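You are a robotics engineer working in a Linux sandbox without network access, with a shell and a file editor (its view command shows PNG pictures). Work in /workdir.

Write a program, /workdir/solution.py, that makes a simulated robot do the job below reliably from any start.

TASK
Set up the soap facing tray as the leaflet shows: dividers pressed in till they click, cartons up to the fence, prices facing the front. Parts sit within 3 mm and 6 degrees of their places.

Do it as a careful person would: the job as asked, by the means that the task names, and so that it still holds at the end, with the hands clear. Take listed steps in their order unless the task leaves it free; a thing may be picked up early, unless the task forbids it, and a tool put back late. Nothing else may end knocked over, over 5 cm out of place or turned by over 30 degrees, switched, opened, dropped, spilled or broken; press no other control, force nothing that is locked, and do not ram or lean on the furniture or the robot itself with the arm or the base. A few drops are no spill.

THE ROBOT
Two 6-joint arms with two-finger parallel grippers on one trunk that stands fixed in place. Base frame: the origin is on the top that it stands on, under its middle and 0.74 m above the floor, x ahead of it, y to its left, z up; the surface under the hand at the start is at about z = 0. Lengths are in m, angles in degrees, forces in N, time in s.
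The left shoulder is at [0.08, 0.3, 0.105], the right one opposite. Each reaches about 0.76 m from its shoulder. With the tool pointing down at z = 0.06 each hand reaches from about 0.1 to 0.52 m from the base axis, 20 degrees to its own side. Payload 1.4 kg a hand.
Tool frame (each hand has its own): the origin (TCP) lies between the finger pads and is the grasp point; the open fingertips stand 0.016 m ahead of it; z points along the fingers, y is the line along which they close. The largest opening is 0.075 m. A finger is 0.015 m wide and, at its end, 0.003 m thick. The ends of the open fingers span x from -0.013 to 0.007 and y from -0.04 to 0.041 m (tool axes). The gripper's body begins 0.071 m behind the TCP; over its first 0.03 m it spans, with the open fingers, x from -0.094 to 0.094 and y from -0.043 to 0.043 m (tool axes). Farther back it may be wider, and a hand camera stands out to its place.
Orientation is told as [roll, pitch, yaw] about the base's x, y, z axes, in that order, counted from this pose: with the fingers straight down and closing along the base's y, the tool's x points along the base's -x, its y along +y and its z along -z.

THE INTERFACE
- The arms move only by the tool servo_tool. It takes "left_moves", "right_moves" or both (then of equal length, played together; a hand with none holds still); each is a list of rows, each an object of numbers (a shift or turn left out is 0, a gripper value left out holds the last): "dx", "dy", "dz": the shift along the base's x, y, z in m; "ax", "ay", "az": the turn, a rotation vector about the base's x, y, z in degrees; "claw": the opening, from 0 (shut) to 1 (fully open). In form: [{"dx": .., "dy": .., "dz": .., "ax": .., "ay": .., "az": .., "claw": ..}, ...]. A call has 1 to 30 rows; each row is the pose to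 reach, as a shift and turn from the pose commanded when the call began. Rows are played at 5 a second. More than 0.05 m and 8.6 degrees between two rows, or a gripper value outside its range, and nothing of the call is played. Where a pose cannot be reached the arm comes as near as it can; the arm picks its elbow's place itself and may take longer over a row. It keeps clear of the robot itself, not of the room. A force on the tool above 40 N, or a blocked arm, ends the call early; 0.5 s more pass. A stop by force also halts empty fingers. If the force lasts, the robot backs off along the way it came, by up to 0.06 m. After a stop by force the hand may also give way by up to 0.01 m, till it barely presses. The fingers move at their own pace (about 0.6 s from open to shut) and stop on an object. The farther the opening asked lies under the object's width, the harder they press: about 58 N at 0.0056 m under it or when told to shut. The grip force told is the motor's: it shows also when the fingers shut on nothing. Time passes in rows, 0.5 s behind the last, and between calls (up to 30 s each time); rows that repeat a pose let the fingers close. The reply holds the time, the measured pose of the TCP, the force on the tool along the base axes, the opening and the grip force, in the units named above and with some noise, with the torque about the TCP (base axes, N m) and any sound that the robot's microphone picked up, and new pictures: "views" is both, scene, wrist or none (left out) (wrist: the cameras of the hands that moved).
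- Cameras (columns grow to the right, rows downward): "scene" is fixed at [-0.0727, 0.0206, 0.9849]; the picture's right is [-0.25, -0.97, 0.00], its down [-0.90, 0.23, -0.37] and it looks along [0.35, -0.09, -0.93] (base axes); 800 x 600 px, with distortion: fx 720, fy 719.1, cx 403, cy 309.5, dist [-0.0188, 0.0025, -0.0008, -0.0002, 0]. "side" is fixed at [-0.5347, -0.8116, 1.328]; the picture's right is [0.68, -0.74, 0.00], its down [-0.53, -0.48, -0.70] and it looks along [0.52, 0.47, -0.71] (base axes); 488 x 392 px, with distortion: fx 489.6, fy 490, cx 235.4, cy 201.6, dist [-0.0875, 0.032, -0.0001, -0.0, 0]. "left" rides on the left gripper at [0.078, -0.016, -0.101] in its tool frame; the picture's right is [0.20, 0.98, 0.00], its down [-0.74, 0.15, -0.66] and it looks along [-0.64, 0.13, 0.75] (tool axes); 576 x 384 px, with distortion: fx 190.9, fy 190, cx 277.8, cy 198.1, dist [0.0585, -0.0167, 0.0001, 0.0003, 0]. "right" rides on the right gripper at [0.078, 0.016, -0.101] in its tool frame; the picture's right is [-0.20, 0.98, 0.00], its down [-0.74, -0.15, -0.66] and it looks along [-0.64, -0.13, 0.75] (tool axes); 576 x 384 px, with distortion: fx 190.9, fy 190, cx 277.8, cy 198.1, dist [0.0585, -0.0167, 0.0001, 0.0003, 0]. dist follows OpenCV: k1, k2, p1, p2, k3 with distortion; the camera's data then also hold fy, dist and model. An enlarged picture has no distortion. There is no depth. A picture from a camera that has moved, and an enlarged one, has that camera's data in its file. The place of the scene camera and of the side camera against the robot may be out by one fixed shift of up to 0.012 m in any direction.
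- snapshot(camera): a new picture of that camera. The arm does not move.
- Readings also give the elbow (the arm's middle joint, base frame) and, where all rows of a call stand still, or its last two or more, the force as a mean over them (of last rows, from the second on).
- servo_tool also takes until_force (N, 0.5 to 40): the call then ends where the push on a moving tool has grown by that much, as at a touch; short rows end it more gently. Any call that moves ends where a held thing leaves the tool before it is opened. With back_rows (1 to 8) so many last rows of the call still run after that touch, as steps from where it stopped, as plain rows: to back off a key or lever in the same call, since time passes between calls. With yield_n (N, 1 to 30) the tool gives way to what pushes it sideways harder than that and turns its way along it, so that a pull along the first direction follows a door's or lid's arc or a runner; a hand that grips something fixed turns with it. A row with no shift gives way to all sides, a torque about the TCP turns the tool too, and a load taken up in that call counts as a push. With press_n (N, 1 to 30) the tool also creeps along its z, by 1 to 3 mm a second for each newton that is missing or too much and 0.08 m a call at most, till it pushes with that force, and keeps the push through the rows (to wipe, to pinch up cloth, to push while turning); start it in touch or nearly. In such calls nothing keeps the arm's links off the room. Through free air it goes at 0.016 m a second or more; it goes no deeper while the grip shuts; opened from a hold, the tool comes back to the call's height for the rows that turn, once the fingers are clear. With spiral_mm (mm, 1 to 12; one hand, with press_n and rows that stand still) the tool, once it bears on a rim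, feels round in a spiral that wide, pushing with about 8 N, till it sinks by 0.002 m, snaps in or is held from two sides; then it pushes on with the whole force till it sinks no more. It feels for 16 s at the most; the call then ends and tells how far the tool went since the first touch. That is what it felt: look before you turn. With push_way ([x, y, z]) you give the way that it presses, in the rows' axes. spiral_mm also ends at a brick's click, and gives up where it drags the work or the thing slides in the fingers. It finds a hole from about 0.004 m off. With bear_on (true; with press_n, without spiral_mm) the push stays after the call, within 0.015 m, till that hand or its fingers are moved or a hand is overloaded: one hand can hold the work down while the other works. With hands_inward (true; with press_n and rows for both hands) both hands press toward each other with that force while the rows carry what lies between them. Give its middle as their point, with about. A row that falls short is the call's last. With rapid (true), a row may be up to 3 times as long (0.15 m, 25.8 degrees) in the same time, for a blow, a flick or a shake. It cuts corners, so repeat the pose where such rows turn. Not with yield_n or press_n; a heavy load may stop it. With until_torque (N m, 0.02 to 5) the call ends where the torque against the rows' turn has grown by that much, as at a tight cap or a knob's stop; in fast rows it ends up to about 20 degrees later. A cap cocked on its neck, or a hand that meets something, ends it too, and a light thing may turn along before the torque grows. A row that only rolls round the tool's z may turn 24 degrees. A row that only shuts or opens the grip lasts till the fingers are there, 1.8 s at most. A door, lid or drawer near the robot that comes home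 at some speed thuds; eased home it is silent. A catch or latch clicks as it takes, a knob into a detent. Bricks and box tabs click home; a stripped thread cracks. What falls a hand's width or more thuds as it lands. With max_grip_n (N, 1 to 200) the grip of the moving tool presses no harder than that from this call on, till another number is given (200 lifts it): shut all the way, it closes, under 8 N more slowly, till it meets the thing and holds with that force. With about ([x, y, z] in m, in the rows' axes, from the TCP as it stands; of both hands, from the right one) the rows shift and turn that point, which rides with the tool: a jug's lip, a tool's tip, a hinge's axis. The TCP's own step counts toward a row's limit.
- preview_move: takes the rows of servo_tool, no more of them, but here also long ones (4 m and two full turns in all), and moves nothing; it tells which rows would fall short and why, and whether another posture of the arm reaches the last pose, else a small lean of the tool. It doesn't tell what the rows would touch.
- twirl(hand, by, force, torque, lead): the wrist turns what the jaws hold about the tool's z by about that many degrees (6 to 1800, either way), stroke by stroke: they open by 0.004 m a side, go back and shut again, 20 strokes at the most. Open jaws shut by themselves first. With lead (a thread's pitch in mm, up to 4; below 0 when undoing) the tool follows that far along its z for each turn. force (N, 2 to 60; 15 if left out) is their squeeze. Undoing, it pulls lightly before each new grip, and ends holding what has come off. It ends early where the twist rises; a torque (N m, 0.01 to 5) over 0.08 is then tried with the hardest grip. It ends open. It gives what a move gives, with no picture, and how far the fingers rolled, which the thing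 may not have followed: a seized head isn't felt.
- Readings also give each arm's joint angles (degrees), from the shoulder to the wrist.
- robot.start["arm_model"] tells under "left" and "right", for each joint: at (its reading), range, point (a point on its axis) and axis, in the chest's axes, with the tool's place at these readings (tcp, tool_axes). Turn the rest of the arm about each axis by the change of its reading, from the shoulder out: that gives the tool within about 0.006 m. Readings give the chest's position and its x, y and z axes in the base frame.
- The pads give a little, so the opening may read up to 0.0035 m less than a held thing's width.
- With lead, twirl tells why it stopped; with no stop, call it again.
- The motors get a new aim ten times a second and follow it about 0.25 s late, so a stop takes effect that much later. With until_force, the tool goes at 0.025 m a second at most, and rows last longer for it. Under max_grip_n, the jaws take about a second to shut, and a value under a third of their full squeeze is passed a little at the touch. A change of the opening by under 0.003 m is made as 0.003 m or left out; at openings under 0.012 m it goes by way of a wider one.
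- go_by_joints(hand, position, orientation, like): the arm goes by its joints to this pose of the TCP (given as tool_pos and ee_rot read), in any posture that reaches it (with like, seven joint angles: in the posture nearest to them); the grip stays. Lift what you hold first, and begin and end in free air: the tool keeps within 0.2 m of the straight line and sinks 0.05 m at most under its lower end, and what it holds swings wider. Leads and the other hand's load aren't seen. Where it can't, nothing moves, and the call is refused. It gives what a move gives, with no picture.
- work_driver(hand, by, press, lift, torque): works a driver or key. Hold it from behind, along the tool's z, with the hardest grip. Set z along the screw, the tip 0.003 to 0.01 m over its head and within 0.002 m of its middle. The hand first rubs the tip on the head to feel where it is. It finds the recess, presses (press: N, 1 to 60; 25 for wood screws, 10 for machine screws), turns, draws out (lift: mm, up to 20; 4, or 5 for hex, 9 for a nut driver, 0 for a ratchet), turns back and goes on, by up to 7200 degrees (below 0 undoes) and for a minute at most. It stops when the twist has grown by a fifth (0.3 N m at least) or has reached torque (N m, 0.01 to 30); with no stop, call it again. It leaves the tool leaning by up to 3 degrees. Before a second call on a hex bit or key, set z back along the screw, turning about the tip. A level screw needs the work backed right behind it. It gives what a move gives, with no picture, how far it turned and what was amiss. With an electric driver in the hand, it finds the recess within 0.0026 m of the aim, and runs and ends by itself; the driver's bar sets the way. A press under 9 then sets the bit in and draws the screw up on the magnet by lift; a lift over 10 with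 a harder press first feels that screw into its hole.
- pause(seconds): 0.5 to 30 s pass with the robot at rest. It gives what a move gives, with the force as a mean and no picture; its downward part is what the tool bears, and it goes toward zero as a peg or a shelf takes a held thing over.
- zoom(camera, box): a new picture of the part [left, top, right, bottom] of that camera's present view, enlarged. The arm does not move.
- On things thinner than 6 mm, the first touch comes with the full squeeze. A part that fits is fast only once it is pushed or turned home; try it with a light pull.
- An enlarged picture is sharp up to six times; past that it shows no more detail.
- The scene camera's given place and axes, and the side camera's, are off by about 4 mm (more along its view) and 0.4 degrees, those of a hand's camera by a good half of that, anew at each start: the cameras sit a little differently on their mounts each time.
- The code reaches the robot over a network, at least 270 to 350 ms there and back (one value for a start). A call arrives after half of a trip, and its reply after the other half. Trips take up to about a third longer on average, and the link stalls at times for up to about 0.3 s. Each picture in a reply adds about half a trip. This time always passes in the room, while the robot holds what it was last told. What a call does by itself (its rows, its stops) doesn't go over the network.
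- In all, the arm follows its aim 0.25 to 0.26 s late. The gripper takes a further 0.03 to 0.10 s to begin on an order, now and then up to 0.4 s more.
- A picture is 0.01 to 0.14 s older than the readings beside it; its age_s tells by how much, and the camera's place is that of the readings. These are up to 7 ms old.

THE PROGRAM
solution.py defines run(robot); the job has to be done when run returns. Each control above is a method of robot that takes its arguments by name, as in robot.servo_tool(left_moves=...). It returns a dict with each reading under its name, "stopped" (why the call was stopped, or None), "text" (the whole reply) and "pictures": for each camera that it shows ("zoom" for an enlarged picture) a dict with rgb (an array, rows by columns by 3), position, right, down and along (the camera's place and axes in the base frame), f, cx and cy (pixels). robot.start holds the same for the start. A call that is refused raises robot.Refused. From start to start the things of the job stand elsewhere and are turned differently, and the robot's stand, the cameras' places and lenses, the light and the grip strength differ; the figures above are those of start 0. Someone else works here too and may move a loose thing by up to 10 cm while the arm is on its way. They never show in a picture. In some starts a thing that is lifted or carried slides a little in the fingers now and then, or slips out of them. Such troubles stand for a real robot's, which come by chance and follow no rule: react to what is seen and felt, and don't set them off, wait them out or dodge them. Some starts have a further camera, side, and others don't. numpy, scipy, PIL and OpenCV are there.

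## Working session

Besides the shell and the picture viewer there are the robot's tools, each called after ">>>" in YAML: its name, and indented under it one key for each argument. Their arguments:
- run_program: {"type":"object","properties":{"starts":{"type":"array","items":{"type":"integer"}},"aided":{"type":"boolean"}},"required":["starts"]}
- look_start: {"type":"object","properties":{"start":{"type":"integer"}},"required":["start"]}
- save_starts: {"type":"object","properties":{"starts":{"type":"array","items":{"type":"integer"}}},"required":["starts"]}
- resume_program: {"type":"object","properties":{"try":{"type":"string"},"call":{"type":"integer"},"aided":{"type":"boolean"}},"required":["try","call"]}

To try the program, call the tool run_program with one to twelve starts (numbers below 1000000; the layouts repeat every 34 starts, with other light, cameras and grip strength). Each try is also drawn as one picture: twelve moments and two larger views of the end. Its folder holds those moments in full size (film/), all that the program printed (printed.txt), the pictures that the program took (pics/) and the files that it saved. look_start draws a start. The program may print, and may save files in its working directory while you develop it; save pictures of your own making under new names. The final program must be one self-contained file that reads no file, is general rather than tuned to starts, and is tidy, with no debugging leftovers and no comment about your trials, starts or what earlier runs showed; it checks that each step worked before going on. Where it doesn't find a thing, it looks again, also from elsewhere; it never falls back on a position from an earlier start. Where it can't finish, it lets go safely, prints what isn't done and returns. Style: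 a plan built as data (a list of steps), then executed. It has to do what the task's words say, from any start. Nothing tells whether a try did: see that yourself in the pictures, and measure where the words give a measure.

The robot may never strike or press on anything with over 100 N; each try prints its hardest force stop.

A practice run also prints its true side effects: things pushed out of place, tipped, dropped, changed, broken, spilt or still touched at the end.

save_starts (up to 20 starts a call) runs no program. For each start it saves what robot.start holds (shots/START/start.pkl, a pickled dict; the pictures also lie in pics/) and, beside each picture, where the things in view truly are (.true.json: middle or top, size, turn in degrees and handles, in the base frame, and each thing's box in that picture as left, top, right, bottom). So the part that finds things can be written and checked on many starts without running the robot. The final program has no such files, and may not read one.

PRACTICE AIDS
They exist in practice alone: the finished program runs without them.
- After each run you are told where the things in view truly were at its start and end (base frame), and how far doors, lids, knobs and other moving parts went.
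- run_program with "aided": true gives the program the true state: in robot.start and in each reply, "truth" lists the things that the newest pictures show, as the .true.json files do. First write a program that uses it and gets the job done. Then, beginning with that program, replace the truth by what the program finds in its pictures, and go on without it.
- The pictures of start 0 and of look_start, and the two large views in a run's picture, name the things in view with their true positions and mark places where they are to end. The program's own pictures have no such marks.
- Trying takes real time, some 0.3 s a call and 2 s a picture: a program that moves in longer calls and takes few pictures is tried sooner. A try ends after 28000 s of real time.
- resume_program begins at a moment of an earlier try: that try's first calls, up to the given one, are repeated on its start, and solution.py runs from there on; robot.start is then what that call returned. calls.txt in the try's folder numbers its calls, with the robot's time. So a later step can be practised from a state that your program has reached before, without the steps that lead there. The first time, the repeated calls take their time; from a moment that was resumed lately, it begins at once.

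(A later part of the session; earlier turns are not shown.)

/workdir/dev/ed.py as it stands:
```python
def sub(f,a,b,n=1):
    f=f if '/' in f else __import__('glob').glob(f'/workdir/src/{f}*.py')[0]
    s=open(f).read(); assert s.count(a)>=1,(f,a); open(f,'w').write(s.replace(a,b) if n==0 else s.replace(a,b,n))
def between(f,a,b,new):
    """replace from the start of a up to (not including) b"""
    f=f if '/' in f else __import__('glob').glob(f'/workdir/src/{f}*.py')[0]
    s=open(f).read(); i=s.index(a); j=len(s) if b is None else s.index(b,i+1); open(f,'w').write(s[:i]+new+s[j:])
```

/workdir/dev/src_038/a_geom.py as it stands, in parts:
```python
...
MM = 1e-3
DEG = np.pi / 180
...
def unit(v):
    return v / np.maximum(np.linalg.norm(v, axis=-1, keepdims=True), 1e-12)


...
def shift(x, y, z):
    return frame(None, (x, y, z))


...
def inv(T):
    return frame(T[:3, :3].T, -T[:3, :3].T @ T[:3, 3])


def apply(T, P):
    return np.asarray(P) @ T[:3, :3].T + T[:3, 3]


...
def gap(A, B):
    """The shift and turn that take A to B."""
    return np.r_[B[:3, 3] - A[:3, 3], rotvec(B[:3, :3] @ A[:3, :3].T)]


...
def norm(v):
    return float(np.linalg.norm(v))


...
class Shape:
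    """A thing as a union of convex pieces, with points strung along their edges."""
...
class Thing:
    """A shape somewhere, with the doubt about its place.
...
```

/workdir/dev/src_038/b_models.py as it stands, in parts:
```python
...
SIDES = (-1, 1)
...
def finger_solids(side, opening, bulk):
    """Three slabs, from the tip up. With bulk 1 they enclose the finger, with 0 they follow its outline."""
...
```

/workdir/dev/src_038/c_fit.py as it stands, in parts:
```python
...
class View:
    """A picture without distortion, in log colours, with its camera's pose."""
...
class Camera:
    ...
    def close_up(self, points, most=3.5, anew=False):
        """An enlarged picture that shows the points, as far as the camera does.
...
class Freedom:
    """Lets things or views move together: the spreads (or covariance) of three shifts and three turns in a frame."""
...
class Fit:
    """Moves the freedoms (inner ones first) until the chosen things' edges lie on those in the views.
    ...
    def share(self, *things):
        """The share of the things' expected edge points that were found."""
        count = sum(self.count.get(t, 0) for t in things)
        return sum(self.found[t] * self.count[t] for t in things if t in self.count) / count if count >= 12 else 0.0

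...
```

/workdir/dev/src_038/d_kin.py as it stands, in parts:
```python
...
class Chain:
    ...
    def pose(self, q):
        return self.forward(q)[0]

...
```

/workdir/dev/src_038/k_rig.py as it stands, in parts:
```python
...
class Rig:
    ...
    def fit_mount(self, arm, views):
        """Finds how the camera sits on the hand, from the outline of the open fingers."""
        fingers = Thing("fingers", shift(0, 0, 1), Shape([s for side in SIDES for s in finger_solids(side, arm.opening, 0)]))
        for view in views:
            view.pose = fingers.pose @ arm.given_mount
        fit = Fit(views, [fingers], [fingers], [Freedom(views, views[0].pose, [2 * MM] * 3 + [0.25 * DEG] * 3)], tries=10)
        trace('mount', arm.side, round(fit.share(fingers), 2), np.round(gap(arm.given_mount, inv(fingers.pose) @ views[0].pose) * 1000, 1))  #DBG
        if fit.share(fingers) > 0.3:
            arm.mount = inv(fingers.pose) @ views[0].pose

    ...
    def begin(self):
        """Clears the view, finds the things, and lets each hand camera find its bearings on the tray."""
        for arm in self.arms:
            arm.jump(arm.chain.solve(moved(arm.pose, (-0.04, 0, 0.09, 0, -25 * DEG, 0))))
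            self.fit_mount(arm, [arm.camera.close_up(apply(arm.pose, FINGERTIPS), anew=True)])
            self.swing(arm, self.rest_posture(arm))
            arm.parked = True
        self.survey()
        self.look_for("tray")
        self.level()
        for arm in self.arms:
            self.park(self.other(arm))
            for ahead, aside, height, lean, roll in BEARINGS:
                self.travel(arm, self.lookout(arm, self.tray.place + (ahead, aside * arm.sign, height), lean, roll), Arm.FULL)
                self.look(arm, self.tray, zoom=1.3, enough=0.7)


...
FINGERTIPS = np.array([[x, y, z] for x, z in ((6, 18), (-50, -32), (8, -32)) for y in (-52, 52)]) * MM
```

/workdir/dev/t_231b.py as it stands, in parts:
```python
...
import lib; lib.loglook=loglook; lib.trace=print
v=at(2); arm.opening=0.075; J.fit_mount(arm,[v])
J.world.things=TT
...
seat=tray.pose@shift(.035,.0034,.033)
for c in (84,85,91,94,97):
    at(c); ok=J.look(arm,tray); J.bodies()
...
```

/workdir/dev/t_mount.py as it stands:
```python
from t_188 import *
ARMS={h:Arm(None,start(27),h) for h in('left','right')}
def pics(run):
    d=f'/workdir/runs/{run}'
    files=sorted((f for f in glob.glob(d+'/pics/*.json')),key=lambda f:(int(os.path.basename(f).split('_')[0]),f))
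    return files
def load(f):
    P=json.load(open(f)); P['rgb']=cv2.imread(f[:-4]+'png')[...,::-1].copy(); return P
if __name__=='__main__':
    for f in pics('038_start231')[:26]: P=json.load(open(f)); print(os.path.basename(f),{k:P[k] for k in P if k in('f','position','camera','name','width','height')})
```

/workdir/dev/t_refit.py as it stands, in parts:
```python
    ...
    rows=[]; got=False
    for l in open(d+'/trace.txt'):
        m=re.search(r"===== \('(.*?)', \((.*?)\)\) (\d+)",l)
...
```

```bash
cd /workdir/dev; export OMP_NUM_THREADS=1; cat > t_mount2.py <<'EOF'
from t_mount import *
def fitm(arm,views,s=2,a=0.25,tries=10,hops=0,init=None):
    fingers = Thing("fingers", shift(0, 0, 1), Shape([x for side in SIDES for x in finger_solids(side, 0.075, 0)]))
    for v in views: v.pose=fingers.pose@(arm.given_mount if init is None else init)
    fit = Fit(views, [fingers], [fingers], [Freedom(views, views[0].pose, [s * MM] * 3 + [a * DEG] * 3)], tries=tries,hops=hops)
    return inv(fingers.pose)@views[0].pose, fit.share(fingers)
def sets(run):
    F=pics(run); Zs=[f for f in F if f.endswith('zoom.json') and json.load(open(f))['position'][2]<0.6][:8]
    for k,h in enumerate(('left','right')):
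        yield h,[View(load(f)) for f in [f'/workdir/runs/{run}/pics/000_{h}.json',Zs[k]]+Zs[2+3*k:5+3*k]]
if __name__=='__main__':
    out={}
    for run in sorted(os.path.basename(d) for d in glob.glob('/workdir/runs/03[3478]_*')):
        for h,V in sets(run):
            arm=ARMS[h]; g=lambda M:np.round(gap(arm.given_mount,M)*1000,1)
            A,sa=fitm(arm,V[1:2]); T,st=fitm(arm,V,4,tries=20,hops=6); out[run,h]=T
            print(run,h[0],'truth',g(T),round(st,2),'| now',np.round(g(A)-g(T),1)[:3],round(sa,2),'<<<<'*int(norm((g(A)-g(T))[:3])>2),flush=True)
    pickle.dump(out,open('/tmp/mounts.pkl','wb'))
EOF
time python t_mount2.py x x
```

```text
033_start120 l truth [ 1.5  1.   0.5  5.1 -4.8 -1.7] 0.66 | now [-0.1 -0.1 -0.3] 0.59 
033_start120 r truth [ 0.3 -2.7  2.4 -4.2 -9.5 -2.5] 0.67 | now [-0.4  0.5 -0.4] 0.6 
033_start136 l truth [ 1.3  0.7  1.9  3.5 -4.7 -1.8] 0.63 | now [ 0.1 -0.2 -1. ] 0.52 
033_start136 r truth [ 0.7 -6.  -0.5 -3.3 -8.2 -0.9] 0.58 | now [-0.5  0.4  0.3] 0.51 
033_start137 l truth [-0.2 -1.4  1.   1.9 -4.3  0.7] 0.66 | now [ 0.   0.1 -0.3] 0.61 
033_start137 r truth [ 1.2 -1.   1.3  1.2 -4.7 -2.1] 0.64 | now [-0.3  0.2 -0.3] 0.55 
033_start138 l truth [-1.9  2.4  6.   5.9 -8.   0.4] 0.72 | now [-0.4 -0.3 -0.1] 0.73 
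033_start138 r truth [ 0.9 -3.3 -0.6 -6.4 -7.1 -1. ] 0.61 | now [-0.4  0.5 -0.3] 0.55 
033_start139 l truth [ 0.6  2.1  4.3  2.9 -3.6 -0.3] 0.7 | now [-0.2 -0.2 -0.5] 0.69 
033_start139 r truth [-1.3 -2.3  3.6 -7.  -6.1 -0. ] 0.65 | now [-0.2  0.4 -0.1] 0.59 
033_start140 l truth [ 2.7 -0.1  1.3  2.8 -5.2 -0.3] 0.69 | now [-0.1 -0.1 -0.2] 0.67 
033_start140 r truth [ 1.3 -1.8 -0.6 -2.8 -6.3  1.6] 0.67 | now [-0.4  0.3  0. ] 0.63 
033_start141 l truth [ 3.5  0.  -0.6  3.4 -7.1 -1. ] 0.63 | now [-0.3  0.1 -0.1] 0.57 
033_start141 r truth [ 2.4 -0.5 -4.5 -3.8 -8.2 -1.4] 0.64 | now [-0.6  0.4  0.1] 0.52 
033_start142 l truth [-1.2  0.4  1.9  4.7 -5.1  0.2] 0.69 | now [-0.1 -0.6 -0.5] 0.65 
033_start142 r truth [ -0.5  -0.7   2.1  -2.3 -14.   -2.5] 0.68 | now [-0.5  0.3 -0.3] 0.56 
033_start143 l truth [-1.5 -0.4 -0.2  2.1 -8.5 -2. ] 0.63 | now [-0.2  0.1 -0.1] 0.61 
033_start143 r truth [ 0.2 -0.7  4.7 -7.  -7.3  0.5] 0.69 | now [-0.3  0.3 -0.5] 0.66 
033_start144 l truth [ 0.3  0.4  4.   1.9 -7.1 -2.7] 0.68 | now [-0.2  0.1 -0.4] 0.7 
033_start144 r truth [ 3.1 -4.  -2.2 -2.5 -5.8  1.4] 0.64 | now [-0.2  0.4 -0.3] 0.54 
033_start145 l truth [ 1.  -0.7  3.3  2.2 -7.2 -1.1] 0.69 | now [-0.2  0.1 -0.4] 0.69 
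033_start145 r truth [-2.2 -3.3  3.  -4.6 -7.1 -0.2] 0.65 | now [-0.3  0.5 -0.1] 0.59 
033_start148 l truth [ 3.7  0.3 -0.8  3.3 -6.1  1.5] 0.52 | now [-0.5 -0.2 -0.2] 0.46 
033_start148 r truth [ 3.1 -3.   0.8 -4.  -3.4  1.7] 0.56 | now [-0.5  0.1 -0.3] 0.49 
034_start152 l truth [ 0.6 -0.3  2.5  5.4 -8.  -0.9] 0.64 | now [-0.3  0.  -0.3] 0.58 
034_start152 r truth [ 1.4 -2.7 -0.6 -3.8 -6.9  0.4] 0.63 | now [-0.4  0.3  0.3] 0.49 
034_start158 l truth [ 0.2 -1.   3.   7.3 -3.8 -2. ] 0.57 | now [ 0.   0.1 -0.9] 0.45 
034_start158 r truth [ 2.2 -3.8 -2.4 -4.3 -6.1  0.8] 0.57 | now [-0.3  0.5 -0.1] 0.43 
034_start159 l truth [ 5.  -0.4 -2.3  3.4 -8.6 -0.6] 0.55 | now [-0.4 -0.1 -0.2] 0.51 
034_start159 r truth [ 1.1 -3.  -1.7 -6.5 -4.6  1.8] 0.58 | now [-0.2  0.1 -0.1] 0.43 
034_start161 l truth [  1.9  -2.3  -2.6   4.  -10.   -1.5] 0.67 | now [-0.3  0.  -0.3] 0.58 
034_start161 r truth [-0.4 -0.8  3.  -3.3 -6.6  0.4] 0.7 | now [-0.2  0.2 -0.2] 0.65 
034_start162 l truth [ 2.6 -0.5 -1.6  2.  -9.9 -1.8] 0.62 | now [-0.4  0.  -0.3] 0.49 
034_start162 r truth [-1.2  0.2  0.4 -9.  -7.4  0.1] 0.6 | now [-0.3  0.  -0.4] 0.53 
034_start163 l truth [ 0.4  1.5  2.1  3.5 -4.9 -2.6] 0.67 | now [ 0.   0.  -0.6] 0.62 
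034_start163 r truth [ 0.2 -3.1  0.2 -6.2 -8.9 -0.3] 0.65 | now [-0.4  0.5  0.2] 0.59 
034_start164 l truth [ 1.2 -1.4  0.3  5.2 -5.7  2.1] 0.67 | now [-0.1 -0.3 -0.6] 0.59 
034_start164 r truth [-1.7 -1.   4.8 -5.7 -5.   0.4] 0.69 | now [-0.3  0.3 -0.1] 0.64 
034_start165 l truth [ 1.4 -1.5 -1.9  5.5 -8.8 -2.1] 0.58 | now [-0.2  0.1 -0.1] 0.56 
034_start165 r truth [-2.6 -2.9  4.6 -5.4 -9.2 -0.6] 0.62 | now [-0.2  0.1 -0.4] 0.59 
034_start166 l truth [ 2.7  0.3  0.5  2.  -8.8 -2.9] 0.65 | now [-0.2 -0.1 -0.6] 0.68 
034_start166 r truth [-0.4  0.7  3.1 -4.7 -8.9 -0.9] 0.67 | now [-0.3  0.2 -0.2] 0.59 
034_start167 l truth [-3.3  3.   2.4  6.7 -8.1 -2.2] 0.68 | now [ 0.  -0.2 -0.6] 0.64 
034_start167 r truth [-2.1 -2.1  4.7 -3.1 -6.1 -1.1] 0.71 | now [-0.1  0.2 -0.3] 0.69 
034_start168 l truth [-4.   1.1  5.9  3.4 -8.7 -1.1] 0.67 | now [-0.1 -0.1 -0.5] 0.66 
034_start168 r truth [-0.6 -0.6  1.7 -4.5 -7.2 -2.3] 0.68 | now [-0.3  0.3  0. ] 0.59 
034_start169 l truth [-2.8  1.6  5.2  2.7 -7.7  0.5] 0.72 | now [-0.3 -0.1 -0.4] 0.7 
034_start169 r truth [ 4.9 -0.8 -0.7 -1.5 -4.3 -4.1] 0.69 | now [-0.2  0.5  0. ] 0.6 
037_start177 l truth [ 0.2 -1.   3.2  3.6 -8.1 -0.4] 0.64 | now [-0.1  0.  -0.5] 0.66 
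037_start177 r truth [ 0.8 -0.  -0.8 -4.7 -7.5 -3.1] 0.63 | now [-0.3  0.4 -0.2] 0.57 
037_start195 l truth [ -2.    0.7   2.8   5.1 -10.8   1.2] 0.68 | now [-0.3 -0.2 -0.4] 0.61 
037_start195 r truth [-0.4 -2.2 -0.1 -7.9 -6.7 -1.2] 0.63 | now [-0.3  0.5  0.1] 0.59 
037_start196 l truth [ 1.4 -0.9 -1.7  1.7 -5.9  1.6] 0.57 | now [-0.2 -0.1 -0.2] 0.55 
037_start196 r truth [-1.3 -3.9  1.4 -4.7 -5.9  2.4] 0.57 | now [ 0.   0.5 -0.8] 0.5 
037_start197 l truth [ 0.6 -0.7  2.7  3.1 -6.5  0.1] 0.66 | now [-0.3  0.1 -0.3] 0.64 
037_start197 r truth [ 0.2 -1.6  0.7 -2.3 -7.3 -4.8] 0.66 | now [-0.4  0.6  0.1] 0.6 
037_start198 l truth [ 1.4  0.5 -0.2  2.2 -5.5  3.6] 0.53 | now [-0.4 -0.3 -0.1] 0.42 
037_start198 r truth [ 1.9 -2.8 -4.4 -3.1 -4.5 -0.9] 0.6 | now [-0.3  0.5  0.2] 0.44 
037_start199 l truth [-1.4  0.8  5.7  8.8 -3.1 -1.5] 0.64 | now [-0.2 -0.2 -0.5] 0.63 
037_start199 r truth [ 0.7 -1.5  0.6 -4.8 -8.1 -0.6] 0.57 | now [-0.4  0.4 -0.2] 0.48 
037_start200 l truth [ 0.9  0.2  3.   2.9 -3.1 -1.1] 0.65 | now [-0.1  0.  -0.5] 0.7 
037_start200 r truth [ 1.5  1.  -1.2 -7.5 -8.2 -0.5] 0.65 | now [-0.5  0.3  0.5] 0.52 
037_start207 l truth [ 4.4  0.3  1.1  3.2 -4.1 -1.8] 0.67 | now [-0.3  0.  -0.3] 0.66 
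037_start207 r truth [ 2.3 -1.  -2.3 -3.9 -5.6 -0.3] 0.6 | now [-0.1  0.3  0. ] 0.52 
037_start210 l truth [-2.3  0.7  1.5  2.2 -8.7 -0.5] 0.61 | now [-0.1 -0.3 -0.5] 0.57 
037_start210 r truth [ 0.9 -3.2  1.2 -3.8 -5.3 -2.4] 0.59 | now [-0.2  0.5 -0.2] 0.54 
037_start211 l truth [-2.1 -1.7  5.6  4.5 -9.7  0.3] 0.63 | now [-0.2  0.1 -0.5] 0.62 
037_start211 r truth [-0.6 -3.4  2.7 -7.1 -8.4  0.2] 0.62 | now [-0.4  0.5 -0.2] 0.6 
037_start217 l truth [-0.2 -0.7  2.9  6.3 -5.2 -1.6] 0.64 | now [-0.1 -0.2 -0.4] 0.63 
037_start217 r truth [-0.9 -5.   2.7 -6.5 -7.   0.1] 0.65 | now [-0.1  0.3 -0.4] 0.7 
037_start222 l truth [ -1.4   0.3   2.4   2.6 -11.    0.9] 0.65 | now [-0.3 -0.3 -0.5] 0.62 
037_start222 r truth [-1.  -1.9  2.3 -5.1 -7.2 -2. ] 0.67 | now [-0.3  0.5 -0.2] 0.65 
038_start223 l truth [ -1.    1.5   4.    1.5 -11.1  -2.2] 0.69 | now [-0.4  0.  -0.4] 0.71 
038_start223 r truth [ 3.6 -1.3 -2.4 -2.5 -5.7 -0.6] 0.66 | now [-0.2  0.3 -0.2] 0.61 
038_start224 l truth [ 0.4 -1.2  5.5  8.9 -8.8 -2.7] 0.71 | now [-0.4  0.  -0.5] 0.65 
038_start224 r truth [-0.7 -1.3 -0.  -8.  -7.4 -1.8] 0.64 | now [-0.1  0.6 -0.2] 0.53 
038_start225 l truth [ 3.7  1.8  2.   3.6 -5.2  1.4] 0.63 | now [-0.4 -0.3 -0.4] 0.61 
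038_start225 r truth [-2.4 -1.9  3.1 -4.1 -8.1 -2.5] 0.63 | now [-0.4  0.4  0.1] 0.56 
038_start226 l truth [-1.7  0.5  4.8  1.5 -8.7 -1. ] 0.64 | now [-0.3 -0.1 -0.6] 0.55 
038_start226 r truth [-5.  -0.7  6.1 -5.5 -7.6 -1. ] 0.65 | now [ 3.1 -0.8 -7.2] 0.35 <<<<
038_start227 l truth [ -0.7   1.    3.4   2.5 -10.5  -2.6] 0.71 | now [-0.3  0.  -0.3] 0.71 
038_start227 r truth [-3.9 -2.4  5.6 -2.5 -7.1  0.5] 0.72 | now [ 0.   0.  -0.4] 0.68 
038_start228 l truth [ 2.5 -0.2 -2.   4.4 -8.2 -2.3] 0.61 | now [-0.3  0.1 -0.1] 0.57 
038_start228 r truth [ -2.3  -2.1   1.5  -7.1 -10.8   1.1] 0.6 | now [-0.3  0.4  0. ] 0.58 
038_start229 l truth [-0.9  2.3  3.5  5.5 -5.5 -4.7] 0.71 | now [-0.1  0.1 -0.4] 0.67 
038_start229 r truth [ 0.4 -1.9 -0.5 -8.3 -5.6 -0.6] 0.66 | now [-0.3  0.5  0.2] 0.58 
038_start230 l truth [ 0.   0.9  0.4  3.  -5.7 -0.4] 0.67 | now [-0.2 -0.3 -0.2] 0.61 
038_start230 r truth [-1.5 -2.7  0.8 -1.2 -6.1 -3.3] 0.64 | now [-0.2  0.5 -0.6] 0.55 
038_start231 l truth [-5.2  1.7 10.3 -0.  -6.4 -1.6] 0.7 | now [  5.6  -3.9 -10.8] 0.37 <<<<
038_start231 r truth [-0.3 -2.7  2.5 -4.4 -9.1 -0. ] 0.61 | now [-0.3  0.3 -0.2] 0.55 
038_start232 l truth [  0.5  -2.1  -0.2   5.6 -11.3  -0.4] 0.62 | now [-0.4  0.  -0.5] 0.51 
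038_start232 r truth [ 1.3 -1.5  2.2 -4.9 -5.7 -4.9] 0.68 | now [-0.4  0.7 -0.3] 0.6 
038_start233 l truth [ 3.3 -2.2 -2.7  0.9 -7.2 -1.3] 0.66 | now [-0.3  0.1 -0.2] 0.62 
038_start233 r truth [-0.1 -2.   4.7 -4.9 -7.4 -3.2] 0.71 | now [-0.4  0.6 -0.4] 0.68 
038_start234 l truth [ 1.6  0.7  3.7  0.5 -5.5 -2.4] 0.69 | now [-0.3 -0.1 -0.5] 0.71 
038_start234 r truth [ 0.6 -2.6 -1.5 -5.1 -9.2  0.8] 0.67 | now [-0.1  0.4 -0.3] 0.54 
real	0m57.022s
user	0m51.653s
sys	0m0.496s
```

```bash
cd /workdir/dev; export OMP_NUM_THREADS=1; cat > t_mount3.py <<'EOF'
from t_mount2 import *
TR=pickle.load(open('/tmp/mounts.pkl','rb')); rng=np.random.default_rng(1)
def two(arm,V,G):
    M,_=fitm(arm,V[:2],4,tries=20,hops=6,init=G)
    G2=G.copy(); G2[:3,3]=M[:3,3]
    return fitm(arm,V[1:2],2,tries=0,init=G2)
S={'now':lambda a,V,G:fitm(a,V[1:2],init=G),
   'z4h6':lambda a,V,G:fitm(a,V[1:2],4,tries=20,hops=6,init=G),
   'sz4h6':lambda a,V,G:fitm(a,V[:2],4,tries=20,hops=6,init=G),
   'sz4h15':lambda a,V,G:fitm(a,V[:2],4,tries=20,hops=15,init=G),
   'two':two}
E={k:[] for k in S}; F={k:[] for k in S}; TM={k:0 for k in S}
for run in sorted(os.path.basename(d) for d in glob.glob('/workdir/runs/03[78]_*')):
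    for h,V in sets(run):
        arm=ARMS[h]; T=TR[run,h]
        G=arm.given_mount.copy(); G[:3,3]=T[:3,3]-unit(rng.normal(size=3)*(1,0.7,1))*0.012
        for k,f in S.items():
            t=time.time(); M,s=f(arm,V,arm.given_mount); TM[k]+=time.time()-t; E[k].append(np.r_[gap(T,M)*1000,s]); M,s=f(arm,V,G); F[k].append(np.r_[gap(T,M)*1000,s])
for k in S:
    e,f=np.array(E[k]),np.array(F[k]); ok=np.linalg.norm(e[:,:3],axis=1)<2
    print(k,'wrong',(~ok).sum(),'of',len(e),'| at 12mm wrong',(np.linalg.norm(f[:,:3],axis=1)>2).sum(),'mean L',e[0::2][ok[0::2]].mean(0).round(2),'R',e[1::2][ok[1::2]].mean(0).round(2),'time',round(TM[k]/len(e),2))
EOF
time python t_mount3.py x x
```

```text
now wrong 2 of 48 | at 12mm wrong 43 mean L [-0.26 -0.09 -0.37 -0.08  3.43 -0.08  0.62] R [-0.28  0.43 -0.15  1.86  2.58  3.22  0.57] time 0.02
z4h6 wrong 1 of 48 | at 12mm wrong 3 mean L [-0.24 -0.09 -0.32 -0.    3.04 -0.19  0.62] R [-0.27  0.35 -0.12  1.63  2.5   2.71  0.58] time 0.19
sz4h6 wrong 0 of 48 | at 12mm wrong 0 mean L [-0.29 -0.1  -0.15 -0.13  2.88 -0.8   0.6 ] R [-0.22  0.24 -0.05  1.11  1.88  1.71  0.59] time 0.27
sz4h15 wrong 0 of 48 | at 12mm wrong 0 mean L [-0.3  -0.1  -0.15 -0.12  2.98 -0.77  0.6 ] R [-0.22  0.24 -0.07  1.1   1.87  1.73  0.59] time 0.59
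two wrong 0 of 48 | at 12mm wrong 0 mean L [-0.24 -0.09 -0.3  -0.04  2.95 -0.17  0.62] R [-0.25  0.31 -0.14  1.47  2.46  2.51  0.57] time 0.28
real	2m13.128s
user	2m12.702s
sys	0m0.312s
```

```bash
cd /workdir/dev; export OMP_NUM_THREADS=1; python - <<'EOF'
from ed import *
sub('k_rig','''        fit = Fit(views, [fingers], [fingers], [Freedom(views, views[0].pose, [2 * MM] * 3 + [0.25 * DEG] * 3)], tries=10)''',
'''        fit = Fit(views, [fingers], [fingers], [Freedom(views, views[0].pose, [4 * MM] * 3 + [0.25 * DEG] * 3)], tries=20, hops=10)''')
sub('k_rig','''self.fit_mount(arm, [arm.camera.close_up(apply(arm.pose, FINGERTIPS), anew=True)])''','''self.fit_mount(arm, [arm.camera.whole, arm.camera.close_up(apply(arm.pose, FINGERTIPS), anew=True)])''')
EOF
sed -i "s/J.fit_mount(arm,\[v\])/J.fit_mount(arm,[View({**json.load(open(f'\/workdir\/runs\/{run}\/pics\/000_left.json')),'rgb':cv2.imread(f'\/workdir\/runs\/{run}\/pics\/000_left.png')[...,::-1].copy()}),v])/" t_231b.py; sed -i 's/for c in (84,85,91,94,97):/for c in (84,85,91,94,97,261,267):/' t_231b.py; python t_231b.py x 0
```

```text
mount left 0.63 [-5.6  1.7 10.1  0.3 -2.  -3. ]
look 20 OK fen:0.77/197 car:0.94/37 sle:0.93/56 car:0.89/65 tra:0.92/1178 hand [ 2.3  0.4  0.   3.1 -3.2 -2.4]
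look 22 OK sle:0.88/93 fen:0.73/110 sle:0.83/114 car:0.97/121 tra:0.91/1361 hand [-1.9 -1.3  0.4 -0.1  0.2 -0.3]
look 24 OK fen:0.76/238 car:0.73/72 car:0.87/67 tic:0.79/86 tra:0.93/1140 hand [ 0.7  0.4 -0.6 -0.1 -0.1  0.2]
nominal [ 3.6  0.  14.6] [[0.0, -1.0, 0.0], [-0.94, -0.0, 0.34], [-0.34, -0.0, -0.94]]
   slip? 0.51 [0.71] [-0.7  3.2 -5.3  0.1 -0.1 -0.4]
SLID
look 84 OK div:1.00/100 car:0.98/176 fen:0.73/161 car:0.99/145 tra:0.86/1434 div:0.51/61 hand [ 1.2  1.3 -0.5  0.2  0.4 -0.1]
   grip [ 0.3 -0.2 21.7] [ 0.1 -1.3  0. ] load vs seat [  2.   -1.8 105.2   5.6  -4.3  -0.4]
   slip? 0.59 [0.7] [-0.9  5.  -4.8  0.9  0.  -0.6]
look 85 OK div:1.00/95 car:0.97/186 fen:0.72/154 car:0.97/139 tra:0.87/1387 div:0.59/62 hand [ 0.1  0.  -0.  -0.   0.   0. ]
   grip [ 3.3 -1.1 16. ] [-0.  -0.9 -0.5] load vs seat [  2.6  -6.8 109.2   5.2  -4.4   0.1]
   slip? 0.55 [0.64] [ 0.2 -1.  -2.9 -0.4 -0.2 -0. ]
look 91 OK div:1.00/101 fen:0.67/163 car:0.99/164 car:0.98/145 tra:0.86/1466 div:0.55/62 hand [-0.1 -0.1  0.2 -0.   0.  -0. ]
   grip [ 1.6 -0.8 15.5] [-0.  -1.2 -0.4] load vs seat [ -0.2  -6.2 108.7   5.2  -4.4   0.2]
   slip? 0.63 [0.8] [-0.4  2.1 -3.7 -0.5 -0.2 -0.2]
SLID
look 94 OK div:0.95/104 car:0.97/183 fen:0.75/115 car:0.93/165 tra:0.91/1735 div:0.63/64 hand [-0.3 -0.9 -1.1  0.1 -0.  -0.1]
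   grip [ 0.8 -0.5 20.4] [-0.  -0.7  0. ] load vs seat [  5.8 -17.   32.4  -5.4   0.   -0. ]
   slip? 0.63 [0.85] [-0.7  4.2 -4.8 -1.  -0.  -0.5]
SLID
look 97 OK div:0.95/103 car:0.99/179 fen:0.74/127 car:0.95/162 tra:0.91/1740 div:0.63/67 hand [-0.2 -0.1 -0.1 -0.   0.  -0. ]
   grip [ 0.6 -0.4 22. ] [0.  0.4 0.2] load vs seat [  4.9 -14.3  36.4  -4.4  -1.4  -0.4]
   slip? 0.15 [ 0.34  0.18  0.25  0.55 -0.02] [ 0.3  8.7  2.2 41.6 -0.   0.2]
SLID
look 261 OK div:0.98/80 car:0.99/151 fen:0.65/180 car:0.87/155 tra:0.90/1111 div:0.15/49 hand [-0.4  0.5 -1.4  0.3  0.3 -0. ]
   grip [-5.6 -0.2 15.2] [  0.1 -41.7  -0.2] load vs seat [  4.1 -24.5 103.1  69.6  -0.8   0. ]
   slip? 0.17 [0.67 0.28 0.2  0.62 0.13] [ 0.4  9.1  3.7 40.2  0.   0.2]
SLID
look 267 OK div:1.00/71 car:0.99/161 fen:0.68/183 car:0.87/157 tra:0.90/1055 div:0.17/48 hand [-0.  -0.1 -0.1  0.   0.  -0. ]
   grip [-6.  -0.3 14.2] [  0.1 -41.1  -0.2] load vs seat [  5.7 -24.  108.5  69.4  -1.3   0.4]
```

```bash
cd /workdir; for d in runs/03[347]_*; do grep -H -B1 -A1 "SLID" $d/trace.txt | grep -v SLID | grep -v '^--' | sed 's/runs\///; s/\/trace.txt//' | paste - - | sed -E 's/ +/ /g; s/hand \[[^]]*\]//; s/look . (OK|FAILED).* ([a-z]{3}:[0-9.\/]+) +grip/\1 \2 grip/; s/\t0[0-9a-z_]*-\[[0-9]*\]//' | cut -c1-230; done | grep -E "div:|fen:" 
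```

```text
033_start139-[376] slip? 0.7 [0.85] [ 2. 0.9 -0.8 0.2 -1.4 -0.7] OK fen:0.70/77 grip [ 0.7 -0.1 -0.5 -0.3 1.2 -0.4] true [ 1.5 -51. 53. ] tilt 1 est-true [ 1.3 0. -2.8]
037_start195-[496] slip? 0.55 [0.92] [-2.2 0.2 2.8 -0. 7.4 0.1] OK fen:0.55/91 grip [ 0.4 0.1 2. 0. -17.5 0.3] true [-20.4 -50.9 47. ] tilt 1 est-true [20.4 0.3 3.1]
037_start195-[517] slip? 0.54 [1.] [-3.9 0.2 4. -0. 10.2 0.1] OK fen:0.54/48 grip [ 0.3 0.3 7.8 -0. -20.2 0.3] true [ 20.9 -147.2 234. ] tilt 90 est-true [ 1.2 20.3 -5.2]
037_start195-[976] slip? 0.01 [0.65 0.06 0.63 0.05 0.59] [ -9.9 0. -11.7 0.2 15.6 -0.1] OK fen:0.01/70 grip [ 1.4 0. 1.6 -0. -0.2 -0. ] true [ 13.7 -45.1 49. ] tilt 2 est-true [-13.5 -0.3 1.6]
037_start195-[981] slip? 0.13 [0.67 0.12 0.62 0.04 0.61] [ -6.8 0.2 -16.9 0.2 14.5 -0.1] OK fen:0.13/65 grip [ 0.9 -0.2 -4.5 -0. 1.3 -0. ] true [ 11.6 -48.1 50. ] tilt 1 est-true [-13.7 -0.1 1. ]
037_start195-[1002] slip? 0.02 [0.87 0.07 0.6 0.04 0.54] [-24.9 -0.1 -7.5 0.2 18.5 0.1] OK fen:0.02/70 grip [ 0. 0.2 5. 0. -1.4 0.1] true [ 8.6 -51.1 51. ] tilt 1 est-true [-1.6 0.1 2.3]
037_start195-[1008] slip? 0.58 [0.91] [-10. 0.1 -1.8 0.3 2. -0.2] OK fen:0.58/85 grip [ 4.5 -0.1 -5.8 -0.2 16.8 -0.1] true [ -1.4 -49. 49. ] tilt 1 est-true [-0.1 -0.1 0.1]
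037_start207-[341] slip? 0.78 [0.95] [ 1.8 -0. 0.4 0.1 -1.5 -0.4] OK fen:0.78/94 grip [ 0.5 -0.4 -0.8 -0.3 0.9 -0.2] true [ 5.4 -48.7 115. ] tilt 2 est-true [-0.2 0.2 0.7]
037_start207-[344] slip? 0.75 [0.96] [ 3. 0.2 0.9 -0.2 -2. -0.5] OK fen:0.75/79 grip [ 0.9 -0.3 -0.6 -0.2 1.5 -0.2] true [ -0.5 -50.2 51. ] tilt 1 est-true [ 1.4 -0. -0.7]
037_start207-[350] slip? 0.76 [0.95] [ 3.1 0. 0.6 -0.4 -2.4 -0.4] OK fen:0.76/79 grip [ 0.9 -0.3 -0.5 -0.1 0.9 -0.2] true [ -2.5 -50.3 51. ] tilt 1 est-true [1.5 0.1 0. ]
037_start217-[52] slip? 0.5 [0.8 0.82 0.8 0.72 0.24] [ 0. 0.4 -4.6 1.3 -0.4 -0.5] OK div:0.50/55 grip [ 0. 0.3 -0.1 0.3 -0.2 0.1] 
037_start217-[57] slip? 0.56 [0.89] [-0.5 2.6 -3.7 2.2 0.2 -0.7] OK div:0.56/57 grip [ 1.8 0. -1. 0.7 -0. -0.4] 
```

```bash
cd /workdir; grep -h "look . OK" runs/037_*/trace.txt | grep -E "div:[0-9./]+ hand.*grip" | sed -E 's/ +/ /g; s/hand \[[^]]*\]//; s/look (.) (OK|FAILED).* ([a-z]{3}:[0-9.\/]+) +grip/\1 \3 grip/' | awk 'NR%4==0' | cut -c1-200 | head -50
```

```text
[92] r div:0.89/51 grip [ 1. -0.2 0.1 -0.3 -0.3 -0.1] 
[160] r div:0.85/59 grip [ 0. -0.2 -0.2 -0.4 -0. -0.1] true [105.2 4.2 56. ] tilt 1 est-true [ 0.3 -0.4 -0.5]
[54] l div:0.95/51 grip [-1.6 0.1 -0. 0.3 0.1 -0.1] 
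[100] l div:1.00/53 grip [ 0.2 0.2 0.2 0.2 -0.6 0.1] true [36.8 3.6 53. ] tilt 1 est-true [-0.6 -0.1 -0.3]
[164] l div:0.80/48 grip [-0.1 0. 0.1 0.1 -0.2 0.1] 
[52] l div:0.99/90 grip [ 0.4 0. 0.1 0. -0.1 -0. ] 
[114] l div:0.82/66 grip [ 1.5 -0.7 1.3 -0. -0.8 0.1] true [-34.9 2.8 48. ] tilt 3 est-true [ 0.5 -1.2 3.8]
[141] l div:0.75/66 grip [ 1.2 -0.6 1.3 -0.1 -1. 0.1] true [-33.7 4.7 49. ] tilt 3 est-true [ 0.4 -0.4 3.4]
[191] l div:0.79/47 grip [ 0.2 0.2 0.1 0.1 -0.2 0.3] true [-105.1 3.5 134. ] tilt 0 est-true [-0.8 1.3 -1.5]
[54] r div:0.89/50 grip [ 0.3 -0.3 -0.7 -0.3 0.1 0.1] 
[74] r div:0.86/51 grip [ 0.8 -0. -3. -0.2 -0.8 0.1] 
[131] l div:0.87/58 grip [-0.3 0.2 -0.3 0.2 0. 0.2] true [-35.3 7.8 136. ] tilt 6 est-true [ 0.1 -0.2 -0.5]
[168] l div:0.95/56 grip [ 0.1 0.2 -0.1 0.2 -0.1 0.2] 
[76] l div:0.85/60 grip [ 0.2 0.3 0.2 0.2 -0.1 0.1] true [ 34. 3.9 130. ] tilt 0 est-true [-0.9 0.5 -0.7]
[135] l div:0.76/57 grip [ 0.2 0.3 0. 0.4 -0.6 0.1] true [-104. 4.3 131. ] tilt 1 est-true [-0.1 0.2 -1.3]
[51] l div:0.97/34 grip [-0.5 0.3 -0.3 0.1 -0.1 0. ] 
[86] l div:0.89/57 grip [ 0.2 0.2 -0.1 0.2 -0.1 0.1] true [36.5 5.3 54. ] tilt 1 est-true [-0.1 -0.2 -0.4]
[148] l div:0.70/45 grip [ 0.1 0.2 0.1 0.2 -0.4 0.3] 
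[45] l div:0.97/53 grip [-0.6 0.2 -0.1 0.2 -0. 0.2] 
[87] l div:0.98/52 grip [-0.7 0.3 -0.4 0.2 0.1 0.2] true [35.4 4.8 53. ] tilt 0 est-true [-0.1 -0.1 -0.2]
[129] l div:0.98/54 grip [ 0.2 0.3 -0.2 0.2 -0.1 0.2] true [-35.9 2.3 54. ] tilt 1 est-true [ 0.2 0.3 -0.2]
[49] r div:0.83/25 grip [-0.2 -0.3 -0.3 -0.2 -0.2 0. ] 
[88] l div:0.95/49 grip [ 0.4 0.2 0. 0.3 -0.2 0.2] 
[152] l div:0.79/50 grip [ 0.7 0.3 0.1 0.2 -0.6 0.2] true [-104.4 2.7 131. ] tilt 1 est-true [ 0.1 0.1 -0.5]
[47] l div:0.95/57 grip [-0.2 0.1 -0. 0.2 0. 0.1] true [106.2 4.1 54. ] tilt 1 est-true [-0.6 0.7 -0.8]
[91] l div:0.98/55 grip [-0.1 0.1 0. 0.2 0. -0. ] true [36.1 3. 53. ] tilt 1 est-true [-0.7 0.5 -0.5]
[149] l div:0.94/72 grip [ 0.5 -0.4 0.8 -0.1 -0.6 -0.1] 
[46] r div:0.93/63 grip [ 0.4 -0.1 0.1 -0.2 0.4 -0.1] 
[82] r div:0.91/53 grip [ 0.8 -0.1 -0. -0.2 0.4 -0.2] 
[143] r div:0.86/61 grip [-0.6 -0.3 -0.4 -0.4 0. -0.1] true [105.2 4.8 57. ] tilt 0 est-true [ 0. -1.3 -1.6]
[87] l div:0.79/50 grip [-0.4 0.4 -0.4 0.4 0.1 0.2] 
[131] l div:0.88/88 grip [-0.3 0.2 -0.7 -0.1 -0.1 0.2] true [-231.3 -178.2 56. ] tilt 0 est-true [ 0.7 -2.1 0.3]
[161] l div:0.96/52 grip [ 0.5 0.3 -0.3 0.2 0.3 0.2] true [-34. 4.7 53. ] tilt 0 est-true [ 0.2 -0.3 0.1]
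[236] l div:0.92/47 grip [-0.1 0.3 -0. 0.2 -0.1 0.3] true [-106. 4. 129.] tilt 0 est-true [ 0.6 -1.5 0.5]
[53] l div:0.82/55 grip [-0.5 0.1 0.4 0.2 -0.1 0.1] 
[97] l div:0.98/53 grip [ 0.3 0.2 0. 0.3 -0.2 0.1] 
[152] l div:0.90/48 grip [ 0.3 0.3 0.1 0.1 -0.4 0.1] true [-105. 2.8 131. ] tilt 1 est-true [-0.7 1.2 -0.8]
```

```bash
cd /workdir; cat runs/038_start224/printed.txt; cat runs/038_start223/printed.txt runs/038_start226/printed.txt; cat dev/t_plan3.py;  awk '{printf "%s:%s ", $1, substr($4,1,2)} END {print ""}' runs/038_start224/calls.txt | cut -c1200-2900
```

```text
At the sled: no hand can bring the sled to its place.
At the sled: no hand can bring the sled to its place.
At the sled: no hand can bring the sled to its place.
At the sled: no hand can bring the sled to its place.
At the sled: no hand can bring the sled to its place.
At the sled: no hand can bring the sled to its place.
At the sled: the left camera does not show the sled as expected.
At the yellow carton: the left arm was stopped: the pose is out of its reach.
At the sled: the left camera does not show the sled as expected.
At the green ticket: the right arm was stopped: stopped in row 11 (right hand): the held thing left the tool; the commanded pose is now the measured one.
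The green ticket has slipped out of the right hand.
from t_plan import *
def ways(arms,things,leg,prev):
    arm,part=leg.arm,leg.part; other=[a for a in arms if a is not arm][0]; th=things+other.body(); out=''
    try:
        m=Mover(arm,th,opened(leg.width,leg.gap)); hover=max(leg.rise_in,leg.depth+0.01)
        q0=arm.joints(moved(part.pose@leg.tool,Z*hover))[0]; q1=m.raised(q0,spare=3.5*MM)
        if q1 is None: return '!over'
        out+='v'*(len(m.way(m.raised(arm.q,spare=3.5*MM),q1))-1)
        if not m.is_clear(q1,q0,spare=4*MM): return '!down'
        m=Mover(arm,[t for t in th if t is not part],leg.width,part,inv(leg.tool))
        q1=m.raised(arm.joints(moved(part.pose@leg.tool,Z*leg.rise_in))[0],spare=3.5*MM)
        if q1 is None: return '!up'
        q2=m.raised(arm.joints(moved(leg.to@leg.tool,Z*(leg.rise_out or 0)))[0],spare=3.5*MM) if leg.rise_out else arm.joints(leg.to@leg.tool)[0]
        if q2 is None: return '!over2'
        out+='w'*(len(m.way(q1,q2))-1)
    except Trouble as e: return '!'+str(e)
    return out
for s in map(int,sys.argv[1:]):
    things,C,arms=load(s); tray=[t for t in things if t.name=='tray'][0]; done=[]; msg=''; t0=time.time(); seat=lambda at:tray.pose@shift(*np.array(at)*MM)
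    L=[t for t in things if t.name=='leaflet']
    near={t.name for t in things if t.kind in HOLDS and clearances(apply(t.pose,part_skin(t.name)),L,0.2).min()<0.075}
    for stage in PLAN:
      for name,at in sorted(stage,key=lambda st:-np.mean([norm(t.place-seat(st[1])[:3,3]) for t in things if t.name==st[0]]) if len({x[0] for x in stage})==1 else 0):
        goal=seat(at); free=[t for t in things if t.name==name and t not in done] or [Thing(name,goal)]; part=free[0]
        if name in near: msg+=' '+name.split()[-1][0]+':'
        for k in range(5 if name in near else 0):
            free=[t for t in things if t.name==name and t not in done]; loose=[t for t in things if t.kind in HOLDS and t not in done]
            for P in sorted((Planner(arms,things,C,[],p,goal,e) for p in free for e in (False,True)),key=lambda P:(P.eager,P.eager or P.direct[0],norm(P.part.place-goal[:3,3]))):
                price,legs=P.route(loose)
                if legs: break
            if not legs: msg+='FAIL'; part=P.part; break
            part=legs[0].part
            msg+='EAGER'*P.eager+('('+part.kind+')')*(part is not P.part)+''.join(l.arm.side[0].upper() for l in legs)+f'{price:.1f}'*int(price>3)+ways(arms,things,legs[0],None)
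            part.pose=legs[-1].to
            if legs[-1].is_last: break
            msg+='>'+(legs[-1].holder.name+'>' if legs[-1].holder else '')
        part.pose=goal; done.append(part)
    print(s,f'{time.time()-t0:.0f}s',msg,flush=True)
e 188:se 189:zo 190:se 191:se 192:se 193:se 194:zo 195:se 196:se 197:se 198:se 199:se 200:se 201:se 202:se 203:se 204:se 205:se 206:se 207:se 208:se 209:se 210:sn 211:se 212:se 213:zo 214:se 215:zo 216:se 217:se 218:se 219:se 220:se 221:se 222:zo 223:se 224:se 225:zo 226:se 227:se 228:se 229:se 230:zo 231:se 232:se 233:se 234:se 235:se 236:se 237:se 238:se 239:se 240:se 241:se 242:se 243:se 244:se 245:se 246:se 247:sn 248:zo 249:se 250:se 251:zo 252:se 253:zo 254:se 255:se 256:se 257:se 258:se 259:se 260:zo 261:se 262:se 263:zo 264:se 265:se 266:se 267:zo 268:se 269:se 270:se 271:se 272:se 273:se 274:se 275:se 276:se 277:se 278:se 279:se 280:se 281:se 282:se 283:se 284:se 285:se 286:sn 287:zo 288:sn 289:zo 290:zo 291:sn 292:zo 293:zo 294:zo 295:zo 296:zo 297:zo 298:zo 299:zo 300:zo 301:zo 302:se 303:sn 304:zo 305:zo 306:zo 307:zo 308:zo 309:zo 310:zo 311:zo 312:sn 313:zo 314:se 315:sn 316:zo 317:zo 318:sn 319:zo 320:zo 321:zo 322:zo 323:zo 324:zo 325:zo 326:zo 327:zo 328:zo 329:zo 330:se 331:sn 332:zo 333:zo 334:zo 335:zo 336:zo 337:zo 338:zo 339:sn 340:zo 341:se 342:sn 343:zo 344:zo 345:sn 346:zo 347:zo 348:zo 349:zo 350:zo 351:zo 352:zo 353:zo 354:se 355:se 356:sn 357:zo 358:zo 359:zo 360:zo 361:zo 362:zo 363:sn 364:zo 365:se 366:zo 367:se 368:zo 369:se 370:se 371:se 372:se 373:se 374:se 375:se 376:se 377:zo 378:se 379:se 380:zo 381:se 382:se 383:se 384:se 385:zo 386:se 387:se 388:se 389:se 390:se 391:se 392:se 393:se 394:se 395:se 396:se 397:se 398:se 399:se 400:se 401:se 402:sn 403:zo 404:se 405:se 406:zo 407:se 408:zo 409:se 410:se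 411:se 412:se 413:se 414:se 415:zo 416:se 417:se 418:zo 419:zo 420:se 421:se 422:zo 423:zo 424:se 425:se 426:se 427:se 428:se 429:se 430:s
```

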